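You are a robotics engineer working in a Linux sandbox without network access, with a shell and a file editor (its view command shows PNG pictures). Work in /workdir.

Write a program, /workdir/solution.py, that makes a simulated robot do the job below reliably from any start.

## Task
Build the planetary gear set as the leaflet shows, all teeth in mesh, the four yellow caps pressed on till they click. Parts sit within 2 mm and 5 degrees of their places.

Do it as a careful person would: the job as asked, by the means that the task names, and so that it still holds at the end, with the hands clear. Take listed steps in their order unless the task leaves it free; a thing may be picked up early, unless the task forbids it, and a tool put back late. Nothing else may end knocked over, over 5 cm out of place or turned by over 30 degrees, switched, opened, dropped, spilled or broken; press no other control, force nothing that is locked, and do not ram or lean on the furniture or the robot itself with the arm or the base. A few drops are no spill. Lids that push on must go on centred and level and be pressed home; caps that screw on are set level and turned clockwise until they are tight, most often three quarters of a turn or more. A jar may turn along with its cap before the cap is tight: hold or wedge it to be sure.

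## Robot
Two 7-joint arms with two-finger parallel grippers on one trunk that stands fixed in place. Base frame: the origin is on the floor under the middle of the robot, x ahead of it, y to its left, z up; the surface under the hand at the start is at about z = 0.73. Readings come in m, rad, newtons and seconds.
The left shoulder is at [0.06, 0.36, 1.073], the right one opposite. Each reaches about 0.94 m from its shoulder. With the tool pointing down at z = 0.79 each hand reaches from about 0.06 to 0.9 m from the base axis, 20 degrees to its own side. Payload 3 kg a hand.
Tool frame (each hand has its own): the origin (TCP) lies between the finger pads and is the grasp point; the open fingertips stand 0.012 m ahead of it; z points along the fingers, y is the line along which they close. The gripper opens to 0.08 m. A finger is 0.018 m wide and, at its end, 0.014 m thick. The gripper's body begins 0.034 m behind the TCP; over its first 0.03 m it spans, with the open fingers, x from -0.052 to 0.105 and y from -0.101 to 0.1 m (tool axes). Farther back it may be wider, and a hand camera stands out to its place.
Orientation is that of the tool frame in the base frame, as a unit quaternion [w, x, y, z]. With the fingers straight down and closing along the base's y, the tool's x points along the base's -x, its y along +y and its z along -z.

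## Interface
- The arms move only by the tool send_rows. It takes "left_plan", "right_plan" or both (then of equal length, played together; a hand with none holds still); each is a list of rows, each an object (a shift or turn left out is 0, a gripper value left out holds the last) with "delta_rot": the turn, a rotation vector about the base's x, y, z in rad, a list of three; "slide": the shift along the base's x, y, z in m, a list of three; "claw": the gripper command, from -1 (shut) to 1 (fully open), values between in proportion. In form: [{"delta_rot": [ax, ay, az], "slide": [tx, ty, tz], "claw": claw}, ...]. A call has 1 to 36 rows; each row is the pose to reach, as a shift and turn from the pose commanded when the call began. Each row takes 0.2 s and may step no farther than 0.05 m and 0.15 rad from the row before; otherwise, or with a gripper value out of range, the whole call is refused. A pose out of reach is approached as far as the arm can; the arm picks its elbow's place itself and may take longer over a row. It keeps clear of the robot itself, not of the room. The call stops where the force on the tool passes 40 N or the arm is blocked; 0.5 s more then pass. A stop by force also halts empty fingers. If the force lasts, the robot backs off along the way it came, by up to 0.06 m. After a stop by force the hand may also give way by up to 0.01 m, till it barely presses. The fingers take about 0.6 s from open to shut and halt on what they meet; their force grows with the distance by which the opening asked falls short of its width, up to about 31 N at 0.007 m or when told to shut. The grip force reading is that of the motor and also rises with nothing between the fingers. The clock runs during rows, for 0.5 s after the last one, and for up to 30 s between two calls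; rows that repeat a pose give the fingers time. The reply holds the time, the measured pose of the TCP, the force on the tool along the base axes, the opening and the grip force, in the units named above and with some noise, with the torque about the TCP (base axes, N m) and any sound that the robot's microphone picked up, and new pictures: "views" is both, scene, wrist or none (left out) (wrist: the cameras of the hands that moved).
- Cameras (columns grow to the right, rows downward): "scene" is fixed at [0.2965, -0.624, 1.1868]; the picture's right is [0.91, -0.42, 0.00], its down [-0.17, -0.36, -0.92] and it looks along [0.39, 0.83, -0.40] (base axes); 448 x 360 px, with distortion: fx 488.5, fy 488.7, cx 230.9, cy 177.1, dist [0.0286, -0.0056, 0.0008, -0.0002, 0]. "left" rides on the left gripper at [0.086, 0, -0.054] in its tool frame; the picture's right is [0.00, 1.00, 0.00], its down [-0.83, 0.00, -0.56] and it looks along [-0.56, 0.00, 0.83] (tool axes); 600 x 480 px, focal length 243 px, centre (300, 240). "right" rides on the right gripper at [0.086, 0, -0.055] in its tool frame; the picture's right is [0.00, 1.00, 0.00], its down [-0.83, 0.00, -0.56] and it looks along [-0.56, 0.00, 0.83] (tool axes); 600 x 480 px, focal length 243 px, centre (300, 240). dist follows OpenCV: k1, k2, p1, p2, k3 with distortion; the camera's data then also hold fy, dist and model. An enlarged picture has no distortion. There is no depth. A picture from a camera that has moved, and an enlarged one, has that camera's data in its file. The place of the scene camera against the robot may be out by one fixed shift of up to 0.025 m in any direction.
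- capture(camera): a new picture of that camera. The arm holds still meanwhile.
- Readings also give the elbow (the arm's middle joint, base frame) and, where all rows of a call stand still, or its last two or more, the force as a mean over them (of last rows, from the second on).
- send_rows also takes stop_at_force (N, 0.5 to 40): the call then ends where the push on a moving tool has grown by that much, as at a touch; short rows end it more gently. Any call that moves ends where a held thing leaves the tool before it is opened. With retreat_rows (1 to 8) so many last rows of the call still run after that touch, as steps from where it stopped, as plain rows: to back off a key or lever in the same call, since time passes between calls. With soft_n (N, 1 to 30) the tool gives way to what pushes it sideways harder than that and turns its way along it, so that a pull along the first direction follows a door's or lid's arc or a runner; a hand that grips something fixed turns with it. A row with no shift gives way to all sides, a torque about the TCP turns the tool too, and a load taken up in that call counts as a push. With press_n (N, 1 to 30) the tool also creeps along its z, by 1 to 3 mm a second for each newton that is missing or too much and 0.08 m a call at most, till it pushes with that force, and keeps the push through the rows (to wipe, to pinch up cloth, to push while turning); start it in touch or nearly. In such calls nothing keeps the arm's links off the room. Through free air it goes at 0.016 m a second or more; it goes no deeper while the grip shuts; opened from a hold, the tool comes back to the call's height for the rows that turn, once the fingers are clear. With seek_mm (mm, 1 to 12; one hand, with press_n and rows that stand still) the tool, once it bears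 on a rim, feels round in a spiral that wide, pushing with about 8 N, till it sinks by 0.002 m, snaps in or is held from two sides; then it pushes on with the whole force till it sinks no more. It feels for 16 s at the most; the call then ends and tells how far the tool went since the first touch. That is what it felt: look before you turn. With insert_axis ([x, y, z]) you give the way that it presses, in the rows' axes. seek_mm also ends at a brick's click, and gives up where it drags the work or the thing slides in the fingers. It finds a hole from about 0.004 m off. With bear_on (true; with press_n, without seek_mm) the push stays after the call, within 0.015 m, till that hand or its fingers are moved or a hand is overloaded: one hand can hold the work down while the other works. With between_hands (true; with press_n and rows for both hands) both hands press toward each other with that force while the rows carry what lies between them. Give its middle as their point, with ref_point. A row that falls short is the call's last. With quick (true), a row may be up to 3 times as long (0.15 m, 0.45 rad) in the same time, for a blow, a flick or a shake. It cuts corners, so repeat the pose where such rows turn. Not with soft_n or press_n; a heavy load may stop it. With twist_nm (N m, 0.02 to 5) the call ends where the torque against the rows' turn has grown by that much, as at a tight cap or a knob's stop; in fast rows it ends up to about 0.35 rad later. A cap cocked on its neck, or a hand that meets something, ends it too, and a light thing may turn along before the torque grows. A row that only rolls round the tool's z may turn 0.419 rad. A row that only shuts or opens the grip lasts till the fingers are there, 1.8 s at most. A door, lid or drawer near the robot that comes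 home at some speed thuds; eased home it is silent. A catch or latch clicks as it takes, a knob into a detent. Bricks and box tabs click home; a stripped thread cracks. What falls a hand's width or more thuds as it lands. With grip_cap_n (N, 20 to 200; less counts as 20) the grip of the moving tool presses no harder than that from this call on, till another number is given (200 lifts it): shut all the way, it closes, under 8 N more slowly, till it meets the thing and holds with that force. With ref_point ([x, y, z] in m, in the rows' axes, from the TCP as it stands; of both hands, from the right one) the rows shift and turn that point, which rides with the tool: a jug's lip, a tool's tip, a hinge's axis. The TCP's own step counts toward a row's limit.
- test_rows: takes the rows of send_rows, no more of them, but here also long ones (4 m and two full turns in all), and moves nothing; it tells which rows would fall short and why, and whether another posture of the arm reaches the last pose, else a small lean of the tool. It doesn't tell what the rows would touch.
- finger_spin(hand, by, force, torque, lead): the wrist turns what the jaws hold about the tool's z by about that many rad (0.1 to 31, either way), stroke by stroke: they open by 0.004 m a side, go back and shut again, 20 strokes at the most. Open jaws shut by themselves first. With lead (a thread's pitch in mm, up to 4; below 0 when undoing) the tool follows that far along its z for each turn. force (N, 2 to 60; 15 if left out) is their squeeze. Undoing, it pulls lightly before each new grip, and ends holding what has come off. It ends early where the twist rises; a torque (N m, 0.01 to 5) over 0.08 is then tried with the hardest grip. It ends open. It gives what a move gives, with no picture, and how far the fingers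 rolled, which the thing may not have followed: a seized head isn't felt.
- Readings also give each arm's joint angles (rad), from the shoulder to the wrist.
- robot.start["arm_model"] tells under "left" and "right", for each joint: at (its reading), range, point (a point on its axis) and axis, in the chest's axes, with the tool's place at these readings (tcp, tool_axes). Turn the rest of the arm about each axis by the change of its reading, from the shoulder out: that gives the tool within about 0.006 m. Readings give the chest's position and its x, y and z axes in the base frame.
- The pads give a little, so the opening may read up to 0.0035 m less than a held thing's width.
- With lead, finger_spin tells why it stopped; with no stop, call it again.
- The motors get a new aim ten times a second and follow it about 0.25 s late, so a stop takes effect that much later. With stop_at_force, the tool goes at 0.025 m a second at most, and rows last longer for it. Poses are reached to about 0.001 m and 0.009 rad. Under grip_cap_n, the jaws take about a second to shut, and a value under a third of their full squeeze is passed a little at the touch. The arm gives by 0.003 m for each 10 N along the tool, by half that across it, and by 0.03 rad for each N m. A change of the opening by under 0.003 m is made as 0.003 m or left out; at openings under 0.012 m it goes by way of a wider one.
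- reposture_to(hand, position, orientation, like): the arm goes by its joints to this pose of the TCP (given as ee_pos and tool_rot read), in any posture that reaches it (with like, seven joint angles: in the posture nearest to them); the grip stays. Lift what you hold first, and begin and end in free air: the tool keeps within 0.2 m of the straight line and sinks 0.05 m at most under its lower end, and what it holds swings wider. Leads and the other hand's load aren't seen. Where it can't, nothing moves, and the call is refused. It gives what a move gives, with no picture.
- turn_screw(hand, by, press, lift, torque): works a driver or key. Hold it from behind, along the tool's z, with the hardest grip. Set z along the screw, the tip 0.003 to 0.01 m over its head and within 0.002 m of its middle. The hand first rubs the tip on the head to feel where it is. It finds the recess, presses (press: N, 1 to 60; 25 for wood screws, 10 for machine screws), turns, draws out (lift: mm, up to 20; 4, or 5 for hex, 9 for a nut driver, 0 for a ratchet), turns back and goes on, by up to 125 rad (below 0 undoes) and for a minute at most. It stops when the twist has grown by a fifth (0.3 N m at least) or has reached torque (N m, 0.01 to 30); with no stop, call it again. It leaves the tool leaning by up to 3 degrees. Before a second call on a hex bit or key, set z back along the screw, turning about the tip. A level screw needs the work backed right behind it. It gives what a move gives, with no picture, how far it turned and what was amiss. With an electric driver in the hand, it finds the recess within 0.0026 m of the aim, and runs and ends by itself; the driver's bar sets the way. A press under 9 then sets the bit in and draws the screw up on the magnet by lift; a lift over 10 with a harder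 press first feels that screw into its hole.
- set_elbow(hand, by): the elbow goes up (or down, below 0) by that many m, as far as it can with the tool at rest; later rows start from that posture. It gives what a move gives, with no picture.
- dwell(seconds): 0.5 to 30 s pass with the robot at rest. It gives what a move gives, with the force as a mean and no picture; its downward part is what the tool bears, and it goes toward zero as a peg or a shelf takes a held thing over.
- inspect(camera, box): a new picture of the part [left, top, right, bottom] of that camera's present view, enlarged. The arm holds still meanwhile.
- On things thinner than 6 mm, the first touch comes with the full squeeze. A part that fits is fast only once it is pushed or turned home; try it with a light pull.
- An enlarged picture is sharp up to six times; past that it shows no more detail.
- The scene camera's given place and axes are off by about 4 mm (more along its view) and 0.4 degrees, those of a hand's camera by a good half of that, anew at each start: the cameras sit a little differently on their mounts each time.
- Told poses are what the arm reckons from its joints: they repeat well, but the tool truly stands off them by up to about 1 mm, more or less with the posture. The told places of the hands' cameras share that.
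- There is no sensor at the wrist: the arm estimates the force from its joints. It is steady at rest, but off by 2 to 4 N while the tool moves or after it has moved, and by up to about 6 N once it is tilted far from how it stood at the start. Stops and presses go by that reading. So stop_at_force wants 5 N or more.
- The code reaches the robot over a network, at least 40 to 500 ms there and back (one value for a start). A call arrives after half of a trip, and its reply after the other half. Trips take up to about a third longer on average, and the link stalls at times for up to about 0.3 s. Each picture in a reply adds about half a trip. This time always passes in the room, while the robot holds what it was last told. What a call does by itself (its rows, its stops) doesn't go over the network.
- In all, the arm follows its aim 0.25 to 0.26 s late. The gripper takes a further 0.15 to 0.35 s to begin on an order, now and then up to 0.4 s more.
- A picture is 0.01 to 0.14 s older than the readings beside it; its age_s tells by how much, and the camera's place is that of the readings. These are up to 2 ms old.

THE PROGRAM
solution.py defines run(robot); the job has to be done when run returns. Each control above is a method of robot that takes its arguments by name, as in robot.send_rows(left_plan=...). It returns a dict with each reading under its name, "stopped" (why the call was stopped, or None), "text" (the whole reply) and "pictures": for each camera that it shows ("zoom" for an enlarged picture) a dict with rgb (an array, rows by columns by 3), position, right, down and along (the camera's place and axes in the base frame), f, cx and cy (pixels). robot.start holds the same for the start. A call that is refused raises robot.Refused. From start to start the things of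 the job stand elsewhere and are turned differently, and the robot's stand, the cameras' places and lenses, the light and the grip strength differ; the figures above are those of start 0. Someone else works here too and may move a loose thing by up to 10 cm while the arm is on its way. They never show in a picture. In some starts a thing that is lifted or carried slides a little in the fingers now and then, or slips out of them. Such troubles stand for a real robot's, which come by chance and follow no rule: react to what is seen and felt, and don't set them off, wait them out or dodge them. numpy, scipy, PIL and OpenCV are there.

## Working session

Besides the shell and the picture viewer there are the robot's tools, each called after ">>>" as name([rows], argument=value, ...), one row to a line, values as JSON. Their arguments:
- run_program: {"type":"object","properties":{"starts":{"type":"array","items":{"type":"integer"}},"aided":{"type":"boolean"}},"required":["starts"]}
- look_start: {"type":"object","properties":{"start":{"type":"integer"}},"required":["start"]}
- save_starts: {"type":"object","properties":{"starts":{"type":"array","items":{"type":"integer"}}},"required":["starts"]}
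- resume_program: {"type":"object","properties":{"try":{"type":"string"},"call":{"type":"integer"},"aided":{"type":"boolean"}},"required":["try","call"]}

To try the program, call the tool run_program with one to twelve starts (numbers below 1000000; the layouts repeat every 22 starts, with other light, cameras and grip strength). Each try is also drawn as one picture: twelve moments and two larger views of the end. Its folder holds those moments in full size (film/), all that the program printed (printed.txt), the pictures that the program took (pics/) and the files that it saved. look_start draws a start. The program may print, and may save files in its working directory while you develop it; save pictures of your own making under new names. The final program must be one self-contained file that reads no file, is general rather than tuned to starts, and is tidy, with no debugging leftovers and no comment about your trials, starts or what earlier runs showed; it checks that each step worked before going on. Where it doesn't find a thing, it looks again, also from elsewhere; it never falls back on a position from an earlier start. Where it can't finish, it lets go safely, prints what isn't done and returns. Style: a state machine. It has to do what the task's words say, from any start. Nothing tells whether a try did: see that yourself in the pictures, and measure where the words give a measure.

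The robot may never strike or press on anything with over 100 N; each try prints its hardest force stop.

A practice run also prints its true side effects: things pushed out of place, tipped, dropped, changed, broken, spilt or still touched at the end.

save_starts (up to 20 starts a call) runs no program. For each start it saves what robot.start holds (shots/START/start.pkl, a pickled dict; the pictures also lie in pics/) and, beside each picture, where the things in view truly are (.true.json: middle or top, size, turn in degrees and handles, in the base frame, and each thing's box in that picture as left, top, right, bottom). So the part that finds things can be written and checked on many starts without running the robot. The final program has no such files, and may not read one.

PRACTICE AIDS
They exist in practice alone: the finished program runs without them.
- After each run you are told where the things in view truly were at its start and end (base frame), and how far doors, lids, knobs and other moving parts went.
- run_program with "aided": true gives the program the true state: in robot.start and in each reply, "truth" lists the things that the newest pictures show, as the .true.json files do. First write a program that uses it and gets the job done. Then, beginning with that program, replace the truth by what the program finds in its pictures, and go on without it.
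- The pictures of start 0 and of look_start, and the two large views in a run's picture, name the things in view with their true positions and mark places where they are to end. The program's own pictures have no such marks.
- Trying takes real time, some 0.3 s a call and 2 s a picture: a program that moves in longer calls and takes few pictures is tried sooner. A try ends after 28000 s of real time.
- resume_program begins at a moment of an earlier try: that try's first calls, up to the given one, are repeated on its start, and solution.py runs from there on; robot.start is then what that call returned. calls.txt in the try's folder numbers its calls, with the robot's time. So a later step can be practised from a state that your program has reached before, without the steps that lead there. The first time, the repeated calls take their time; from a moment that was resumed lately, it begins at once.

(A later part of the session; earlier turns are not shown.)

>>> run_program(starts=[90,91,92,93,94,95,96,97,98,99,100,101])

```text
start 90: the program ran to its end; ended at 790 s after 487 calls; force stops 0; side effects: none; picture: runs/036_start90/film.png
truly, at the start (base frame, m): planet carrier middle [0.67, 0.035, 0.77], turned -90.0 degrees; thrust ring middle [0.636, 0.2, 0.749], turned -92.0 degrees; sun gear middle [0.834, 0.158, 0.751], turned -71.0 degrees; ring gear middle [0.75, 0.363, 0.754], turned -92.0 degrees; carrier plate middle [0.71, 0.221, 0.746], turned -171.0 degrees; pilot bearing middle [0.605, 0.295, 0.744], turned 174.0 degrees; flanged bush middle [0.68, -0.248, 0.748], turned -102.0 degrees; planet gear middle [0.577, -0.135, 0.742], turned -108.0 degrees; flanged bush middle [0.587, -0.27, 0.748], turned -170.0 degrees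; planet gear middle [0.818, -0.242, 0.746], turned 105.0 degrees; flanged bush middle [0.714, -0.144, 0.748], turned 102.0 degrees; planet gear middle [0.742, -0.366, 0.741], turned 35.0 degrees; flanged bush middle [0.679, -0.308, 0.748], turned -115.0 degrees; planet gear middle [0.577, -0.193, 0.743], turned 129.0 degrees; retaining cap middle [0.821, -0.198, 0.745], turned -2.0 degrees; retaining cap middle [0.677, -0.106, 0.745], turned -34.0 degrees
truly, at the end (base frame, m): planet carrier middle [0.67, 0.035, 0.77], turned -90.0 degrees; thrust ring middle [0.67, 0.035, 0.764], turned -123.0 degrees; sun gear middle [0.67, 0.035, 0.781], turned -161.0 degrees; ring gear middle [0.67, 0.035, 0.777], turned -131.0 degrees; carrier plate middle [0.67, 0.035, 0.788], turned 179.0 degrees; pilot bearing middle [0.67, 0.035, 0.802], turned 136.0 degrees; flanged bush middle [0.67, 0.005, 0.771], turned -47.0 degrees; planet gear middle [0.64, 0.036, 0.773], turned -112.0 degrees; planet gear middle [0.7, 0.035, 0.773], turned 92.0 degrees; flanged bush middle [0.7, 0.035, 0.771], turned 97.0 degrees; planet gear middle [0.67, 0.065, 0.773], turned 54.0 degrees; planet gear middle [0.67, 0.005, 0.773], turned -153.0 degrees; retaining cap middle [0.67, 0.005, 0.792], turned 70.0 degrees; retaining cap middle [0.67, 0.065, 0.792], turned 16.0 degrees; retaining cap middle [0.64, 0.035, 0.792], turned -85.0 degrees; retaining cap middle [0.7, 0.035, 0.792], turned 110.0 degrees
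The gear set is built.

start 91: the program ran to its end; ended at 862 s after 550 calls; force stops 0; side effects: none; picture: runs/036_start91/film.png
truly, at the start (base frame, m): planet carrier middle [0.578, 0.127, 0.77], turned -16.0 degrees; thrust ring middle [0.587, 0.292, 0.749], turned -92.0 degrees; sun gear middle [0.591, 0.453, 0.754], turned 29.0 degrees; ring gear middle [0.699, 0.487, 0.754], turned 9.0 degrees; carrier plate middle [0.737, 0.258, 0.746], turned 80.0 degrees; pilot bearing middle [0.524, 0.394, 0.739], turned -57.0 degrees; flanged bush middle [0.662, -0.088, 0.748], turned -19.0 degrees; planet gear middle [0.652, -0.152, 0.746], turned 81.0 degrees; flanged bush middle [0.756, -0.244, 0.748], turned -92.0 degrees; planet gear middle [0.787, -0.156, 0.743], turned -171.0 degrees; flanged bush middle [0.529, -0.225, 0.743], turned 51.0 degrees; planet gear middle [0.579, -0.163, 0.746], turned -79.0 degrees; flanged bush middle [0.722, -0.028, 0.748], turned 28.0 degrees; planet gear middle [0.76, 0.029, 0.741], turned -113.0 degrees; retaining cap middle [0.619, 0.014, 0.745], turned 98.0 degrees; retaining cap middle [0.592, -0.054, 0.745], turned -58.0 degrees
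truly, at the end (base frame, m): planet carrier middle [0.578, 0.127, 0.77], turned -16.0 degrees; thrust ring middle [0.578, 0.127, 0.764], turned -144.0 degrees; sun gear middle [0.578, 0.127, 0.781], turned -37.0 degrees; ring gear middle [0.577, 0.127, 0.777], turned -57.0 degrees; carrier plate middle [0.578, 0.127, 0.788], turned -16.0 degrees; pilot bearing middle [0.578, 0.127, 0.802], turned -115.0 degrees; flanged bush middle [0.549, 0.135, 0.771], turned 3.0 degrees; planet gear middle [0.606, 0.119, 0.773], turned 44.0 degrees; planet gear middle [0.549, 0.135, 0.773], turned 177.0 degrees; planet gear middle [0.586, 0.156, 0.773], turned -15.0 degrees; flanged bush middle [0.607, 0.119, 0.771], turned 33.0 degrees; planet gear middle [0.57, 0.098, 0.773], turned 110.0 degrees; retaining cap middle [0.57, 0.098, 0.792], turned 29.0 degrees; retaining cap middle [0.586, 0.156, 0.792], turned -127.0 degrees; retaining cap middle [0.549, 0.135, 0.792], turned 168.0 degrees; retaining cap middle [0.607, 0.119, 0.792], turned -108.0 degrees
Trouble: the planet gear has left the fingers
The gear set is built.

start 92: the program ran to its end; ended at 1869 s after 1245 calls; force stops 0; side effects: none; picture: runs/036_start92/film.png
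truly, at the start (base frame, m): planet carrier middle [0.725, 0.079, 0.77], turned -11.0 degrees; thrust ring middle [0.64, 0.24, 0.749], turned -90.0 degrees; sun gear middle [0.84, 0.262, 0.751], turned 104.0 degrees; ring gear middle [0.605, 0.411, 0.754], turned -34.0 degrees; carrier plate middle [0.74, 0.473, 0.746], turned -7.0 degrees; pilot bearing middle [0.834, 0.341, 0.743], turned 176.0 degrees; flanged bush middle [0.575, -0.262, 0.739], turned 78.0 degrees; planet gear middle [0.636, -0.313, 0.743], turned 99.0 degrees; flanged bush middle [0.605, -0.025, 0.743], turned -11.0 degrees; planet gear middle [0.618, -0.14, 0.746], turned -122.0 degrees; flanged bush middle [0.604, -0.09, 0.748], turned -148.0 degrees; planet gear middle [0.843, -0.206, 0.745], turned -34.0 degrees; flanged bush middle [0.694, -0.063, 0.748], turned -18.0 degrees; planet gear middle [0.644, -0.239, 0.746], turned 70.0 degrees; retaining cap middle [0.872, -0.156, 0.738], turned -150.0 degrees; retaining cap middle [0.833, -0.3, 0.745], turned -163.0 degrees
truly, at the end (base frame, m): planet carrier middle [0.725, 0.079, 0.77], turned -11.0 degrees; thrust ring middle [0.725, 0.079, 0.764], turned -140.0 degrees; sun gear middle [0.725, 0.079, 0.781], turned -11.0 degrees; ring gear middle [0.724, 0.08, 0.777], turned -93.0 degrees; carrier plate middle [0.725, 0.079, 0.788], turned -101.0 degrees; pilot bearing middle [0.725, 0.079, 0.802], turned 115.0 degrees; flanged bush middle [0.719, 0.05, 0.771], turned 129.0 degrees; planet gear middle [0.719, 0.05, 0.773], turned 89.0 degrees; flanged bush middle [0.696, 0.085, 0.771], turned 61.0 degrees; planet gear middle [0.73, 0.109, 0.773], turned -163.0 degrees; flanged bush middle [0.73, 0.109, 0.771], turned 161.0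 degrees; planet gear middle [0.696, 0.085, 0.773], turned 54.0 degrees; flanged bush middle [0.754, 0.074, 0.771], turned -11.0 degrees; planet gear middle [0.754, 0.074, 0.773], turned 55.0 degrees; retaining cap middle [0.731, 0.109, 0.792], turned -143.0 degrees; retaining cap middle [0.719, 0.05, 0.792], turned -68.0 degrees
Stuck: the cap could not be put in its place
Stuck: the cap could not be put in its place
Stuck: the cap could not be put in its place
The gear set is built.

start 93: the program ran to its end; ended at 847 s after 540 calls; force stops 0; side effects: none; picture: runs/036_start93/film.png
truly, at the start (base frame, m): planet carrier middle [0.62, -0.015, 0.77], turned -90.0 degrees; thrust ring middle [0.592, 0.139, 0.749], turned -90.0 degrees; sun gear middle [0.544, 0.329, 0.754], turned 75.0 degrees; ring gear middle [0.701, 0.35, 0.754], turned -74.0 degrees; carrier plate middle [0.758, 0.093, 0.744], turned -8.0 degrees; pilot bearing middle [0.529, 0.131, 0.74], turned -99.0 degrees; flanged bush middle [0.791, -0.361, 0.743], turned -86.0 degrees; planet gear middle [0.677, -0.136, 0.746], turned -104.0 degrees; flanged bush middle [0.77, -0.268, 0.748], turned 19.0 degrees; planet gear middle [0.534, -0.323, 0.744], turned 150.0 degrees; flanged bush middle [0.609, -0.112, 0.738], turned 21.0 degrees; planet gear middle [0.652, -0.351, 0.746], turned 2.0 degrees; flanged bush middle [0.692, -0.295, 0.748], turned 167.0 degrees; planet gear middle [0.664, -0.403, 0.746], turned 136.0 degrees; retaining cap middle [0.777, -0.196, 0.745], turned 25.0 degrees; retaining cap middle [0.583, -0.334, 0.745], turned -150.0 degrees
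truly, at the end (base frame, m): planet carrier middle [0.62, -0.015, 0.77], turned -90.0 degrees; thrust ring middle [0.62, -0.015, 0.764], turned -111.0 degrees; sun gear middle [0.62, -0.015, 0.781], turned 42.0 degrees; ring gear middle [0.62, -0.015, 0.777], turned -122.0 degrees; carrier plate middle [0.62, -0.015, 0.788], turned -90.0 degrees; pilot bearing middle [0.62, -0.015, 0.802], turned -135.0 degrees; flanged bush middle [0.62, -0.045, 0.771], turned -35.0 degrees; planet gear middle [0.62, 0.015, 0.773], turned -23.0 degrees; flanged bush middle [0.65, -0.015, 0.771], turned 27.0 degrees; planet gear middle [0.59, -0.015, 0.773], turned 144.0 degrees; flanged bush middle [0.59, -0.015, 0.771], turned 93.0 degrees; planet gear middle [0.65, -0.015, 0.773], turned 41.0 degrees; flanged bush middle [0.62, 0.015, 0.771], turned -124.0 degrees; planet gear middle [0.62, -0.045, 0.773], turned -151.0 degrees; retaining cap middle [0.62, -0.045, 0.792], turned 97.0 degrees; retaining cap middle [0.62, 0.015, 0.792], turned -57.0 degrees
Trouble: stopped in row 9 (left hand): the held thing left the tool; the commanded pose is now the measured one
The gear set is built.

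start 94: the program ran to its end; ended at 890 s after 606 calls; force stops 0; side effects: none; picture: runs/036_start94/film.png
truly, at the start (base frame, m): planet carrier middle [0.72, 0.135, 0.77], turned -90.0 degrees; thrust ring middle [0.69, 0.29, 0.749], turned -90.0 degrees; sun gear middle [0.895, 0.462, 0.75], turned -37.0 degrees; ring gear middle [0.792, 0.333, 0.754], turned -12.0 degrees; carrier plate middle [0.646, 0.36, 0.746], turned 177.0 degrees; pilot bearing middle [0.695, 0.54, 0.739], turned -48.0 degrees; flanged bush middle [0.771, -0.078, 0.748], turned 180.0 degrees; planet gear middle [0.646, -0.268, 0.742], turned 85.0 degrees; flanged bush middle [0.746, -0.023, 0.748], turned 129.0 degrees; planet gear middle [0.826, 0.027, 0.742], turned -93.0 degrees; flanged bush middle [0.703, -0.254, 0.748], turned -178.0 degrees; planet gear middle [0.886, -0.094, 0.744], turned -164.0 degrees; flanged bush middle [0.832, -0.266, 0.743], turned -94.0 degrees; planet gear middle [0.627, -0.195, 0.742], turned -157.0 degrees; retaining cap middle [0.662, -0.129, 0.745], turned -23.0 degrees; retaining cap middle [0.695, -0.077, 0.745], turned -34.0 degrees
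truly, at the end (base frame, m): planet carrier middle [0.72, 0.135, 0.77], turned -90.0 degrees; thrust ring middle [0.72, 0.135, 0.764], turned -126.0 degrees; sun gear middle [0.72, 0.135, 0.781], turned -1.0 degrees; ring gear middle [0.72, 0.136, 0.777], turned -57.0 degrees; carrier plate middle [0.72, 0.135, 0.788], turned 179.0 degrees; pilot bearing middle [0.72, 0.135, 0.802], turned -143.0 degrees; flanged bush middle [0.75, 0.135, 0.771], turned -159.0 degrees; planet gear middle [0.75, 0.135, 0.773], turned 41.0 degrees; flanged bush middle [0.72, 0.105, 0.771], turned 86.0 degrees; planet gear middle [0.72, 0.165, 0.773], turned 129.0 degrees; planet gear middle [0.69, 0.136, 0.773], turned -13.0 degrees; flanged bush middle [0.69, 0.136, 0.771], turned 18.0 degrees; planet gear middle [0.72, 0.105, 0.773], turned -77.0 degrees; retaining cap middle [0.72, 0.105, 0.792], turned -64.0 degrees; retaining cap middle [0.72, 0.165, 0.792], turned -92.0 degrees; retaining cap middle [0.75, 0.135, 0.792], turned -16.0 degrees
Trouble: stopped in row 4 (left hand): the held thing left the tool; the commanded pose is now the measured one
Trouble: stopped in row 14 (left hand): the held thing left the tool; the commanded pose is now the measured one
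The gear set is built.

start 95: the program ran to its end; ended at 997 s after 591 calls; force stops 0; side effects: none; picture: runs/036_start95/film.png
truly, at the start (base frame, m): planet carrier middle [0.681, 0.068, 0.77], turned 12.0 degrees; thrust ring middle [0.591, 0.238, 0.749], turned -91.0 degrees; sun gear middle [0.527, 0.234, 0.75], turned -8.0 degrees; ring gear middle [0.743, 0.407, 0.754], turned -20.0 degrees; carrier plate middle [0.719, 0.243, 0.746], turned 142.0 degrees; pilot bearing middle [0.639, 0.444, 0.744], turned -77.0 degrees; flanged bush middle [0.779, -0.102, 0.748], turned 117.0 degrees; planet gear middle [0.786, -0.215, 0.744], turned 137.0 degrees; flanged bush middle [0.581, -0.101, 0.748], turned 14.0 degrees; planet gear middle [0.546, -0.026, 0.743], turned -144.0 degrees; flanged bush middle [0.627, -0.076, 0.748], turned 61.0 degrees; planet gear middle [0.633, -0.138, 0.746], turned -118.0 degrees; flanged bush middle [0.698, -0.318, 0.739], turned -94.0 degrees; planet gear middle [0.614, -0.254, 0.746], turned -144.0 degrees; retaining cap middle [0.716, -0.008, 0.736], turned 148.0 degrees; retaining cap middle [0.53, -0.313, 0.737], turned 159.0 degrees
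truly, at the end (base frame, m): planet carrier middle [0.681, 0.068, 0.77], turned 12.0 degrees; thrust ring middle [0.681, 0.068, 0.764], turned -121.0 degrees; sun gear middle [0.681, 0.068, 0.781], turned -31.0 degrees; ring gear middle [0.681, 0.068, 0.777], turned -54.0 degrees; carrier plate middle [0.681, 0.068, 0.788], turned 102.0 degrees; pilot bearing middle [0.681, 0.068, 0.802], turned -70.0 degrees; flanged bush middle [0.675, 0.097, 0.771], turned -174.0 degrees; planet gear middle [0.652, 0.062, 0.773], turned 151.0 degrees; flanged bush middle [0.711, 0.074, 0.771], turned 15.0 degrees; planet gear middle [0.675, 0.097, 0.773], turned -118.0 degrees; flanged bush middle [0.687, 0.039, 0.771], turned 121.0 degrees; planet gear middle [0.687, 0.039, 0.773], turned -42.0 degrees; flanged bush middle [0.652, 0.062, 0.771], turned -140.0 degrees; planet gear middle [0.711, 0.074, 0.773], turned -130.0 degrees; retaining cap middle [0.652, 0.062, 0.792], turned -150.0 degrees; retaining cap middle [0.675, 0.097, 0.792], turned 82.0 degrees
The gear set is built.

start 96: the program ran to its end; ended at 718 s after 499 calls; force stops 0; side effects: none; picture: runs/036_start96/film.png
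truly, at the start (base frame, m): planet carrier middle [0.656, 0.083, 0.77], turned 123.0 degrees; thrust ring middle [0.632, 0.261, 0.749], turned -97.0 degrees; sun gear middle [0.646, 0.416, 0.754], turned 134.0 degrees; ring gear middle [0.834, 0.424, 0.754], turned -92.0 degrees; carrier plate middle [0.783, 0.261, 0.746], turned -102.0 degrees; pilot bearing middle [0.698, 0.319, 0.744], turned -147.0 degrees; flanged bush middle [0.578, -0.31, 0.739], turned 153.0 degrees; planet gear middle [0.822, -0.119, 0.746], turned -47.0 degrees; flanged bush middle [0.627, -0.167, 0.748], turned -24.0 degrees; planet gear middle [0.775, -0.197, 0.746], turned 1.0 degrees; flanged bush middle [0.813, -0.33, 0.738], turned 167.0 degrees; planet gear middle [0.658, -0.052, 0.746], turned 163.0 degrees; flanged bush middle [0.663, -0.294, 0.748], turned -136.0 degrees; planet gear middle [0.814, -0.023, 0.742], turned 71.0 degrees; retaining cap middle [0.634, -0.219, 0.745], turned -47.0 degrees; retaining cap middle [0.723, -0.089, 0.745], turned -171.0 degrees
truly, at the end (base frame, m): planet carrier middle [0.656, 0.083, 0.77], turned 123.0 degrees; thrust ring middle [0.656, 0.083, 0.764], turned -102.0 degrees; sun gear middle [0.656, 0.083, 0.781], turned 125.0 degrees; ring gear middle [0.656, 0.083, 0.777], turned -108.0 degrees; carrier plate middle [0.656, 0.083, 0.788], turned -147.0 degrees; pilot bearing middle [0.656, 0.083, 0.802], turned -157.0 degrees; flanged bush middle [0.64, 0.109, 0.771], turned -120.0 degrees; planet gear middle [0.672, 0.058, 0.773], turned 54.0 degrees; flanged bush middle [0.672, 0.058, 0.771], turned 63.0 degrees; planet gear middle [0.64, 0.109, 0.773], turned 106.0 degrees; flanged bush middle [0.631, 0.067, 0.771], turned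 99.0 degrees; planet gear middle [0.681, 0.099, 0.773], turned -138.0 degrees; flanged bush middle [0.681, 0.1, 0.771], turned -102.0 degrees; planet gear middle [0.631, 0.067, 0.773], turned 68.0 degrees; retaining cap middle [0.631, 0.067, 0.792], turned -31.0 degrees; retaining cap middle [0.672, 0.058, 0.792], turned -80.0 degrees
The gear set is built.

start 97: the program ran to its end; ended at 701 s after 485 calls; force stops 0; side effects: none; picture: runs/036_start97/film.png
truly, at the start (base frame, m): planet carrier middle [0.687, 0.044, 0.77], turned -63.0 degrees; thrust ring middle [0.64, 0.19, 0.749], turned -90.0 degrees; sun gear middle [0.702, 0.322, 0.754], turned 106.0 degrees; ring gear middle [0.844, 0.348, 0.752], turned 13.0 degrees; carrier plate middle [0.758, 0.208, 0.746], turned 101.0 degrees; pilot bearing middle [0.617, 0.269, 0.744], turned -12.0 degrees; flanged bush middle [0.764, -0.238, 0.748], turned -82.0 degrees; planet gear middle [0.805, -0.125, 0.746], turned -174.0 degrees; flanged bush middle [0.789, -0.17, 0.748], turned -83.0 degrees; planet gear middle [0.825, -0.269, 0.746], turned 119.0 degrees; flanged bush middle [0.671, -0.223, 0.748], turned 171.0 degrees; planet gear middle [0.611, -0.079, 0.743], turned -105.0 degrees; flanged bush middle [0.576, -0.237, 0.739], turned -170.0 degrees; planet gear middle [0.597, -0.18, 0.746], turned 141.0 degrees; retaining cap middle [0.617, -0.326, 0.745], turned 44.0 degrees; retaining cap middle [0.751, -0.149, 0.745], turned -84.0 degrees
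truly, at the end (base frame, m): planet carrier middle [0.687, 0.044, 0.77], turned -63.0 degrees; thrust ring middle [0.687, 0.044, 0.764], turned -95.0 degrees; sun gear middle [0.687, 0.044, 0.781], turned 89.0 degrees; ring gear middle [0.687, 0.044, 0.777], turned -4.0 degrees; carrier plate middle [0.687, 0.044, 0.788], turned 116.0 degrees; pilot bearing middle [0.687, 0.044, 0.802], turned -24.0 degrees; planet gear middle [0.714, 0.058, 0.773], turned -161.0 degrees; flanged bush middle [0.673, 0.071, 0.771], turned 4.0 degrees; planet gear middle [0.701, 0.017, 0.773], turned -147.0 degrees; planet gear middle [0.66, 0.031, 0.773], turned -161.0 degrees; planet gear middle [0.673, 0.071, 0.773], turned -123.0 degrees; retaining cap middle [0.673, 0.071, 0.792], turned 157.0 degrees; retaining cap middle [0.66, 0.03, 0.792], turned -93.0 degrees; retaining cap middle [0.714, 0.058, 0.792], turned 178.0 degrees; retaining cap middle [0.701, 0.017, 0.792], turned 9.0 degrees; yellow test lead middle [0.703, -0.43, 0.733]
The gear set is built.

start 98: the program ran to its end; ended at 919 s after 559 calls; force stops 0; side effects: none; picture: runs/036_start98/film.png
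truly, at the start (base frame, m): planet carrier middle [0.668, 0.038, 0.77], turned 86.0 degrees; thrust ring middle [0.581, 0.202, 0.749], turned -88.0 degrees; sun gear middle [0.648, 0.246, 0.754], turned 18.0 degrees; ring gear middle [0.756, 0.36, 0.754], turned 14.0 degrees; carrier plate middle [0.536, 0.375, 0.746], turned -57.0 degrees; pilot bearing middle [0.527, 0.212, 0.742], turned -61.0 degrees; flanged bush middle [0.768, -0.249, 0.748], turned -88.0 degrees; planet gear middle [0.604, -0.15, 0.746], turned -130.0 degrees; flanged bush middle [0.757, -0.381, 0.738], turned -7.0 degrees; planet gear middle [0.589, -0.251, 0.746], turned -161.0 degrees; flanged bush middle [0.664, -0.274, 0.748], turned -114.0 degrees; planet gear middle [0.544, -0.134, 0.746], turned 33.0 degrees; flanged bush middle [0.527, -0.373, 0.738], turned -162.0 degrees; planet gear middle [0.656, -0.166, 0.746], turned 100.0 degrees; retaining cap middle [0.716, -0.184, 0.745], turned -75.0 degrees; retaining cap middle [0.739, -0.086, 0.745], turned 176.0 degrees
truly, at the end (base frame, m): planet carrier middle [0.668, 0.038, 0.77], turned 86.0 degrees; thrust ring middle [0.668, 0.038, 0.764], turned -117.0 degrees; sun gear middle [0.668, 0.038, 0.781], turned -23.0 degrees; ring gear middle [0.668, 0.038, 0.777], turned -30.0 degrees; carrier plate middle [0.668, 0.038, 0.788], turned -94.0 degrees; pilot bearing middle [0.668, 0.038, 0.802], turned 46.0 degrees; flanged bush middle [0.698, 0.036, 0.771], turned -96.0 degrees; planet gear middle [0.671, 0.068, 0.773], turned -60.0 degrees; planet gear middle [0.638, 0.04, 0.773], turned -177.0 degrees; flanged bush middle [0.67, 0.068, 0.771], turned -141.0 degrees; planet gear middle [0.666, 0.008, 0.773], turned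 95.0 degrees; planet gear middle [0.698, 0.036, 0.773], turned 82.0 degrees; retaining cap middle [0.666, 0.008, 0.792], turned -4.0 degrees; retaining cap middle [0.67, 0.068, 0.792], turned -91.0 degrees; retaining cap middle [0.638, 0.04, 0.792], turned -118.0 degrees; retaining cap middle [0.698, 0.036, 0.792], turned 127.0 degrees
Trouble: stopped in row 10 (right hand): the held thing left the tool; the commanded pose is now the measured one
Trouble: stopped in row 4 (right hand): the held thing left the tool; the commanded pose is now the measured one
Trouble: stopped in row 9 (left hand): the held thing left the tool; the commanded pose is now the measured one
The gear set is built.

start 99: the program ran to its end; ended at 918 s after 560 calls; force stops 0; side effects: none; picture: runs/036_start99/film.png
truly, at the start (base frame, m): planet carrier middle [0.62, 0.085, 0.77], turned -90.0 degrees; thrust ring middle [0.587, 0.271, 0.749], turned -90.0 degrees; sun gear middle [0.66, 0.223, 0.751], turned 170.0 degrees; ring gear middle [0.787, 0.441, 0.753], turned 108.0 degrees; carrier plate middle [0.702, 0.305, 0.746], turned -90.0 degrees; pilot bearing middle [0.543, 0.388, 0.744], turned -122.0 degrees; flanged bush middle [0.791, -0.082, 0.743], turned 109.0 degrees; planet gear middle [0.744, -0.211, 0.746], turned -171.0 degrees; flanged bush middle [0.555, -0.316, 0.739], turned -110.0 degrees; planet gear middle [0.68, -0.316, 0.742], turned -151.0 degrees; flanged bush middle [0.778, -0.316, 0.743], turned 162.0 degrees; planet gear middle [0.533, -0.214, 0.743], turned 1.0 degrees; flanged bush middle [0.744, -0.167, 0.748], turned 98.0 degrees; planet gear middle [0.543, -0.034, 0.744], turned -122.0 degrees; retaining cap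 middle [0.736, 0.0, 0.736], turned 131.0 degrees; retaining cap middle [0.65, -0.186, 0.745], turned 102.0 degrees
truly, at the end (base frame, m): planet carrier middle [0.62, 0.085, 0.77], turned -90.0 degrees; thrust ring middle [0.62, 0.085, 0.764], turned -135.0 degrees; sun gear middle [0.62, 0.085, 0.781], turned -156.0 degrees; ring gear middle [0.621, 0.086, 0.777], turned 73.0 degrees; carrier plate middle [0.62, 0.086, 0.788], turned -90.0 degrees; pilot bearing middle [0.62, 0.085, 0.802], turned -147.0 degrees; flanged bush middle [0.59, 0.086, 0.771], turned -118.0 degrees; planet gear middle [0.65, 0.085, 0.773], turned -167.0 degrees; flanged bush middle [0.62, 0.056, 0.771], turned -62.0 degrees; planet gear middle [0.62, 0.056, 0.773], turned -154.0 degrees; flanged bush middle [0.62, 0.115, 0.771], turned -40.0 degrees; planet gear middle [0.62, 0.115, 0.773], turned 99.0 degrees; flanged bush middle [0.65, 0.085, 0.771], turned 111.0 degrees; planet gear middle [0.59, 0.086, 0.773], turned 137.0 degrees; retaining cap middle [0.59, 0.085, 0.792], turned -70.0 degrees; retaining cap middle [0.62, 0.055, 0.792], turned 172.0 degrees
Trouble: stopped in row 7 (right hand): the held thing left the tool; the commanded pose is now the measured one
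The gear set is built.

start 100: the program ran to its end; ended at 666 s after 477 calls; force stops 0; side effects: none; picture: runs/036_start100/film.png
truly, at the start (base frame, m): planet carrier middle [0.62, 0.085, 0.77], turned -90.0 degrees; thrust ring middle [0.588, 0.242, 0.749], turned -87.0 degrees; sun gear middle [0.659, 0.197, 0.751], turned 42.0 degrees; ring gear middle [0.542, 0.363, 0.754], turned 61.0 degrees; carrier plate middle [0.681, 0.385, 0.746], turned -62.0 degrees; pilot bearing middle [0.542, 0.2, 0.741], turned 106.0 degrees; flanged bush middle [0.846, -0.194, 0.739], turned -113.0 degrees; planet gear middle [0.723, -0.205, 0.746], turned -23.0 degrees; flanged bush middle [0.652, -0.062, 0.748], turned 87.0 degrees; planet gear middle [0.779, -0.11, 0.746], turned 5.0 degrees; flanged bush middle [0.562, -0.094, 0.748], turned -160.0 degrees; planet gear middle [0.605, -0.274, 0.746], turned -158.0 degrees; flanged bush middle [0.739, -0.28, 0.748], turned 52.0 degrees; planet gear middle [0.791, -0.191, 0.742], turned -58.0 degrees; retaining cap middle [0.66, -0.175, 0.745], turned 153.0 degrees; retaining cap middle [0.638, -0.23, 0.745], turned -4.0 degrees
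truly, at the end (base frame, m): planet carrier middle [0.62, 0.085, 0.77], turned -90.0 degrees; thrust ring middle [0.62, 0.085, 0.764], turned -118.0 degrees; sun gear middle [0.62, 0.085, 0.781], turned 93.0 degrees; ring gear middle [0.62, 0.086, 0.777], turned 24.0 degrees; carrier plate middle [0.62, 0.085, 0.788], turned -90.0 degrees; pilot bearing middle [0.62, 0.085, 0.802], turned 152.0 degrees; flanged bush middle [0.59, 0.085, 0.771], turned -104.0 degrees; planet gear middle [0.65, 0.086, 0.773], turned -39.0 degrees; flanged bush middle [0.65, 0.086, 0.771], turned 104.0 degrees; planet gear middle [0.62, 0.055, 0.773], turned 74.0 degrees; flanged bush middle [0.62, 0.055, 0.771], turned -117.0 degrees; planet gear middle [0.619, 0.115, 0.773], turned -81.0 degrees; flanged bush middle [0.62, 0.115, 0.771], turned 126.0 degrees; planet gear middle [0.59, 0.085, 0.773], turned -93.0 degrees; retaining cap middle [0.62, 0.055, 0.792], turned -137.0 degrees; retaining cap middle [0.59, 0.085, 0.792], turned -12.0 degrees
The gear set is built.

start 101: the program ran to its end; ended at 849 s after 586 calls; force stops 0; side effects: none; picture: runs/036_start101/film.png
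truly, at the start (base frame, m): planet carrier middle [0.744, -0.027, 0.77], turned -110.0 degrees; thrust ring middle [0.642, 0.146, 0.749], turned -88.0 degrees; sun gear middle [0.597, 0.204, 0.754], turned -147.0 degrees; ring gear middle [0.58, 0.295, 0.753], turned -180.0 degrees; carrier plate middle [0.789, 0.172, 0.746], turned -1.0 degrees; pilot bearing middle [0.685, 0.108, 0.742], turned 179.0 degrees; flanged bush middle [0.575, -0.165, 0.743], turned -162.0 degrees; planet gear middle [0.819, -0.415, 0.743], turned -53.0 degrees; flanged bush middle [0.81, -0.219, 0.748], turned 19.0 degrees; planet gear middle [0.732, -0.174, 0.746], turned 15.0 degrees; flanged bush middle [0.596, -0.254, 0.748], turned 138.0 degrees; planet gear middle [0.587, -0.373, 0.746], turned -175.0 degrees; flanged bush middle [0.678, -0.294, 0.748], turned 148.0 degrees; planet gear middle [0.727, -0.398, 0.746], turned -12.0 degrees; retaining cap middle [0.77, -0.443, 0.736], turned -58.0 degrees; retaining cap middle [0.795, -0.277, 0.745], turned 86.0 degrees
truly, at the end (base frame, m): planet carrier middle [0.744, -0.027, 0.77], turned -110.0 degrees; thrust ring middle [0.744, -0.027, 0.764], turned -125.0 degrees; sun gear middle [0.744, -0.027, 0.781], turned 165.0 degrees; ring gear middle [0.744, -0.027, 0.777], turned 117.0 degrees; carrier plate middle [0.744, -0.026, 0.788], turned -20.0 degrees; pilot bearing middle [0.744, -0.027, 0.802], turned -157.0 degrees; flanged bush middle [0.716, -0.017, 0.771], turned -175.0 degrees; planet gear middle [0.716, -0.017, 0.773], turned -39.0 degrees; flanged bush middle [0.772, -0.037, 0.771], turned -5.0 degrees; planet gear middle [0.772, -0.037, 0.773], turned -13.0 degrees; flanged bush middle [0.734, -0.055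, 0.771], turned 174.0 degrees; planet gear middle [0.734, -0.055, 0.773], turned -129.0 degrees; flanged bush middle [0.754, 0.002, 0.771], turned -158.0 degrees; planet gear middle [0.754, 0.002, 0.773], turned 54.0 degrees; retaining cap middle [0.716, -0.017, 0.792], turned -42.0 degrees; retaining cap middle [0.772, -0.037, 0.792], turned 66.0 degrees
The gear set is built.
```

```bash
cd /workdir; ls; ls runs | tail -20; wc -l runs/036_start92/log.txt; grep -n "== state\|PRINT" runs/036_start92/log.txt | tail -150
```

```text
backup
build.py
dev
log.txt
pics
runs
shots
solution.py
src
start0
summ.py
033_start89
034_start50
034_start81
034_start83
034_start85
034_start88
034_start89
035_start81
036_start100
036_start101
036_start90
036_start91
036_start92
036_start93
036_start94
036_start95
036_start96
036_start97
036_start98
036_start99
1599 runs/036_start92/log.txt
134:PRINT The thrust ring is in place.
187:PRINT The sun gear is in place.
217:PRINT The bush is in place.
251:PRINT The bush is in place.
282:PRINT The bush is in place.
314:PRINT The bush is in place.
349:PRINT The planet gear is in place.
393:PRINT The planet gear is in place.
428:PRINT The planet gear is in place.
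494:PRINT The planet gear is in place.
529:PRINT The ring gear is in place.
561:PRINT The carrier plate is in place.
686:PRINT Stuck: the cap could not be put in its place
976:PRINT Stuck: the cap could not be put in its place
1270:PRINT Stuck: the cap could not be put in its place
1357:PRINT The cap is in place.
1438:PRINT The cap is in place.
1513:PRINT The cap is in place.
1546:PRINT The cap is in place.
1594:PRINT The pilot bearing is in place.
1599:PRINT The gear set is built.
```

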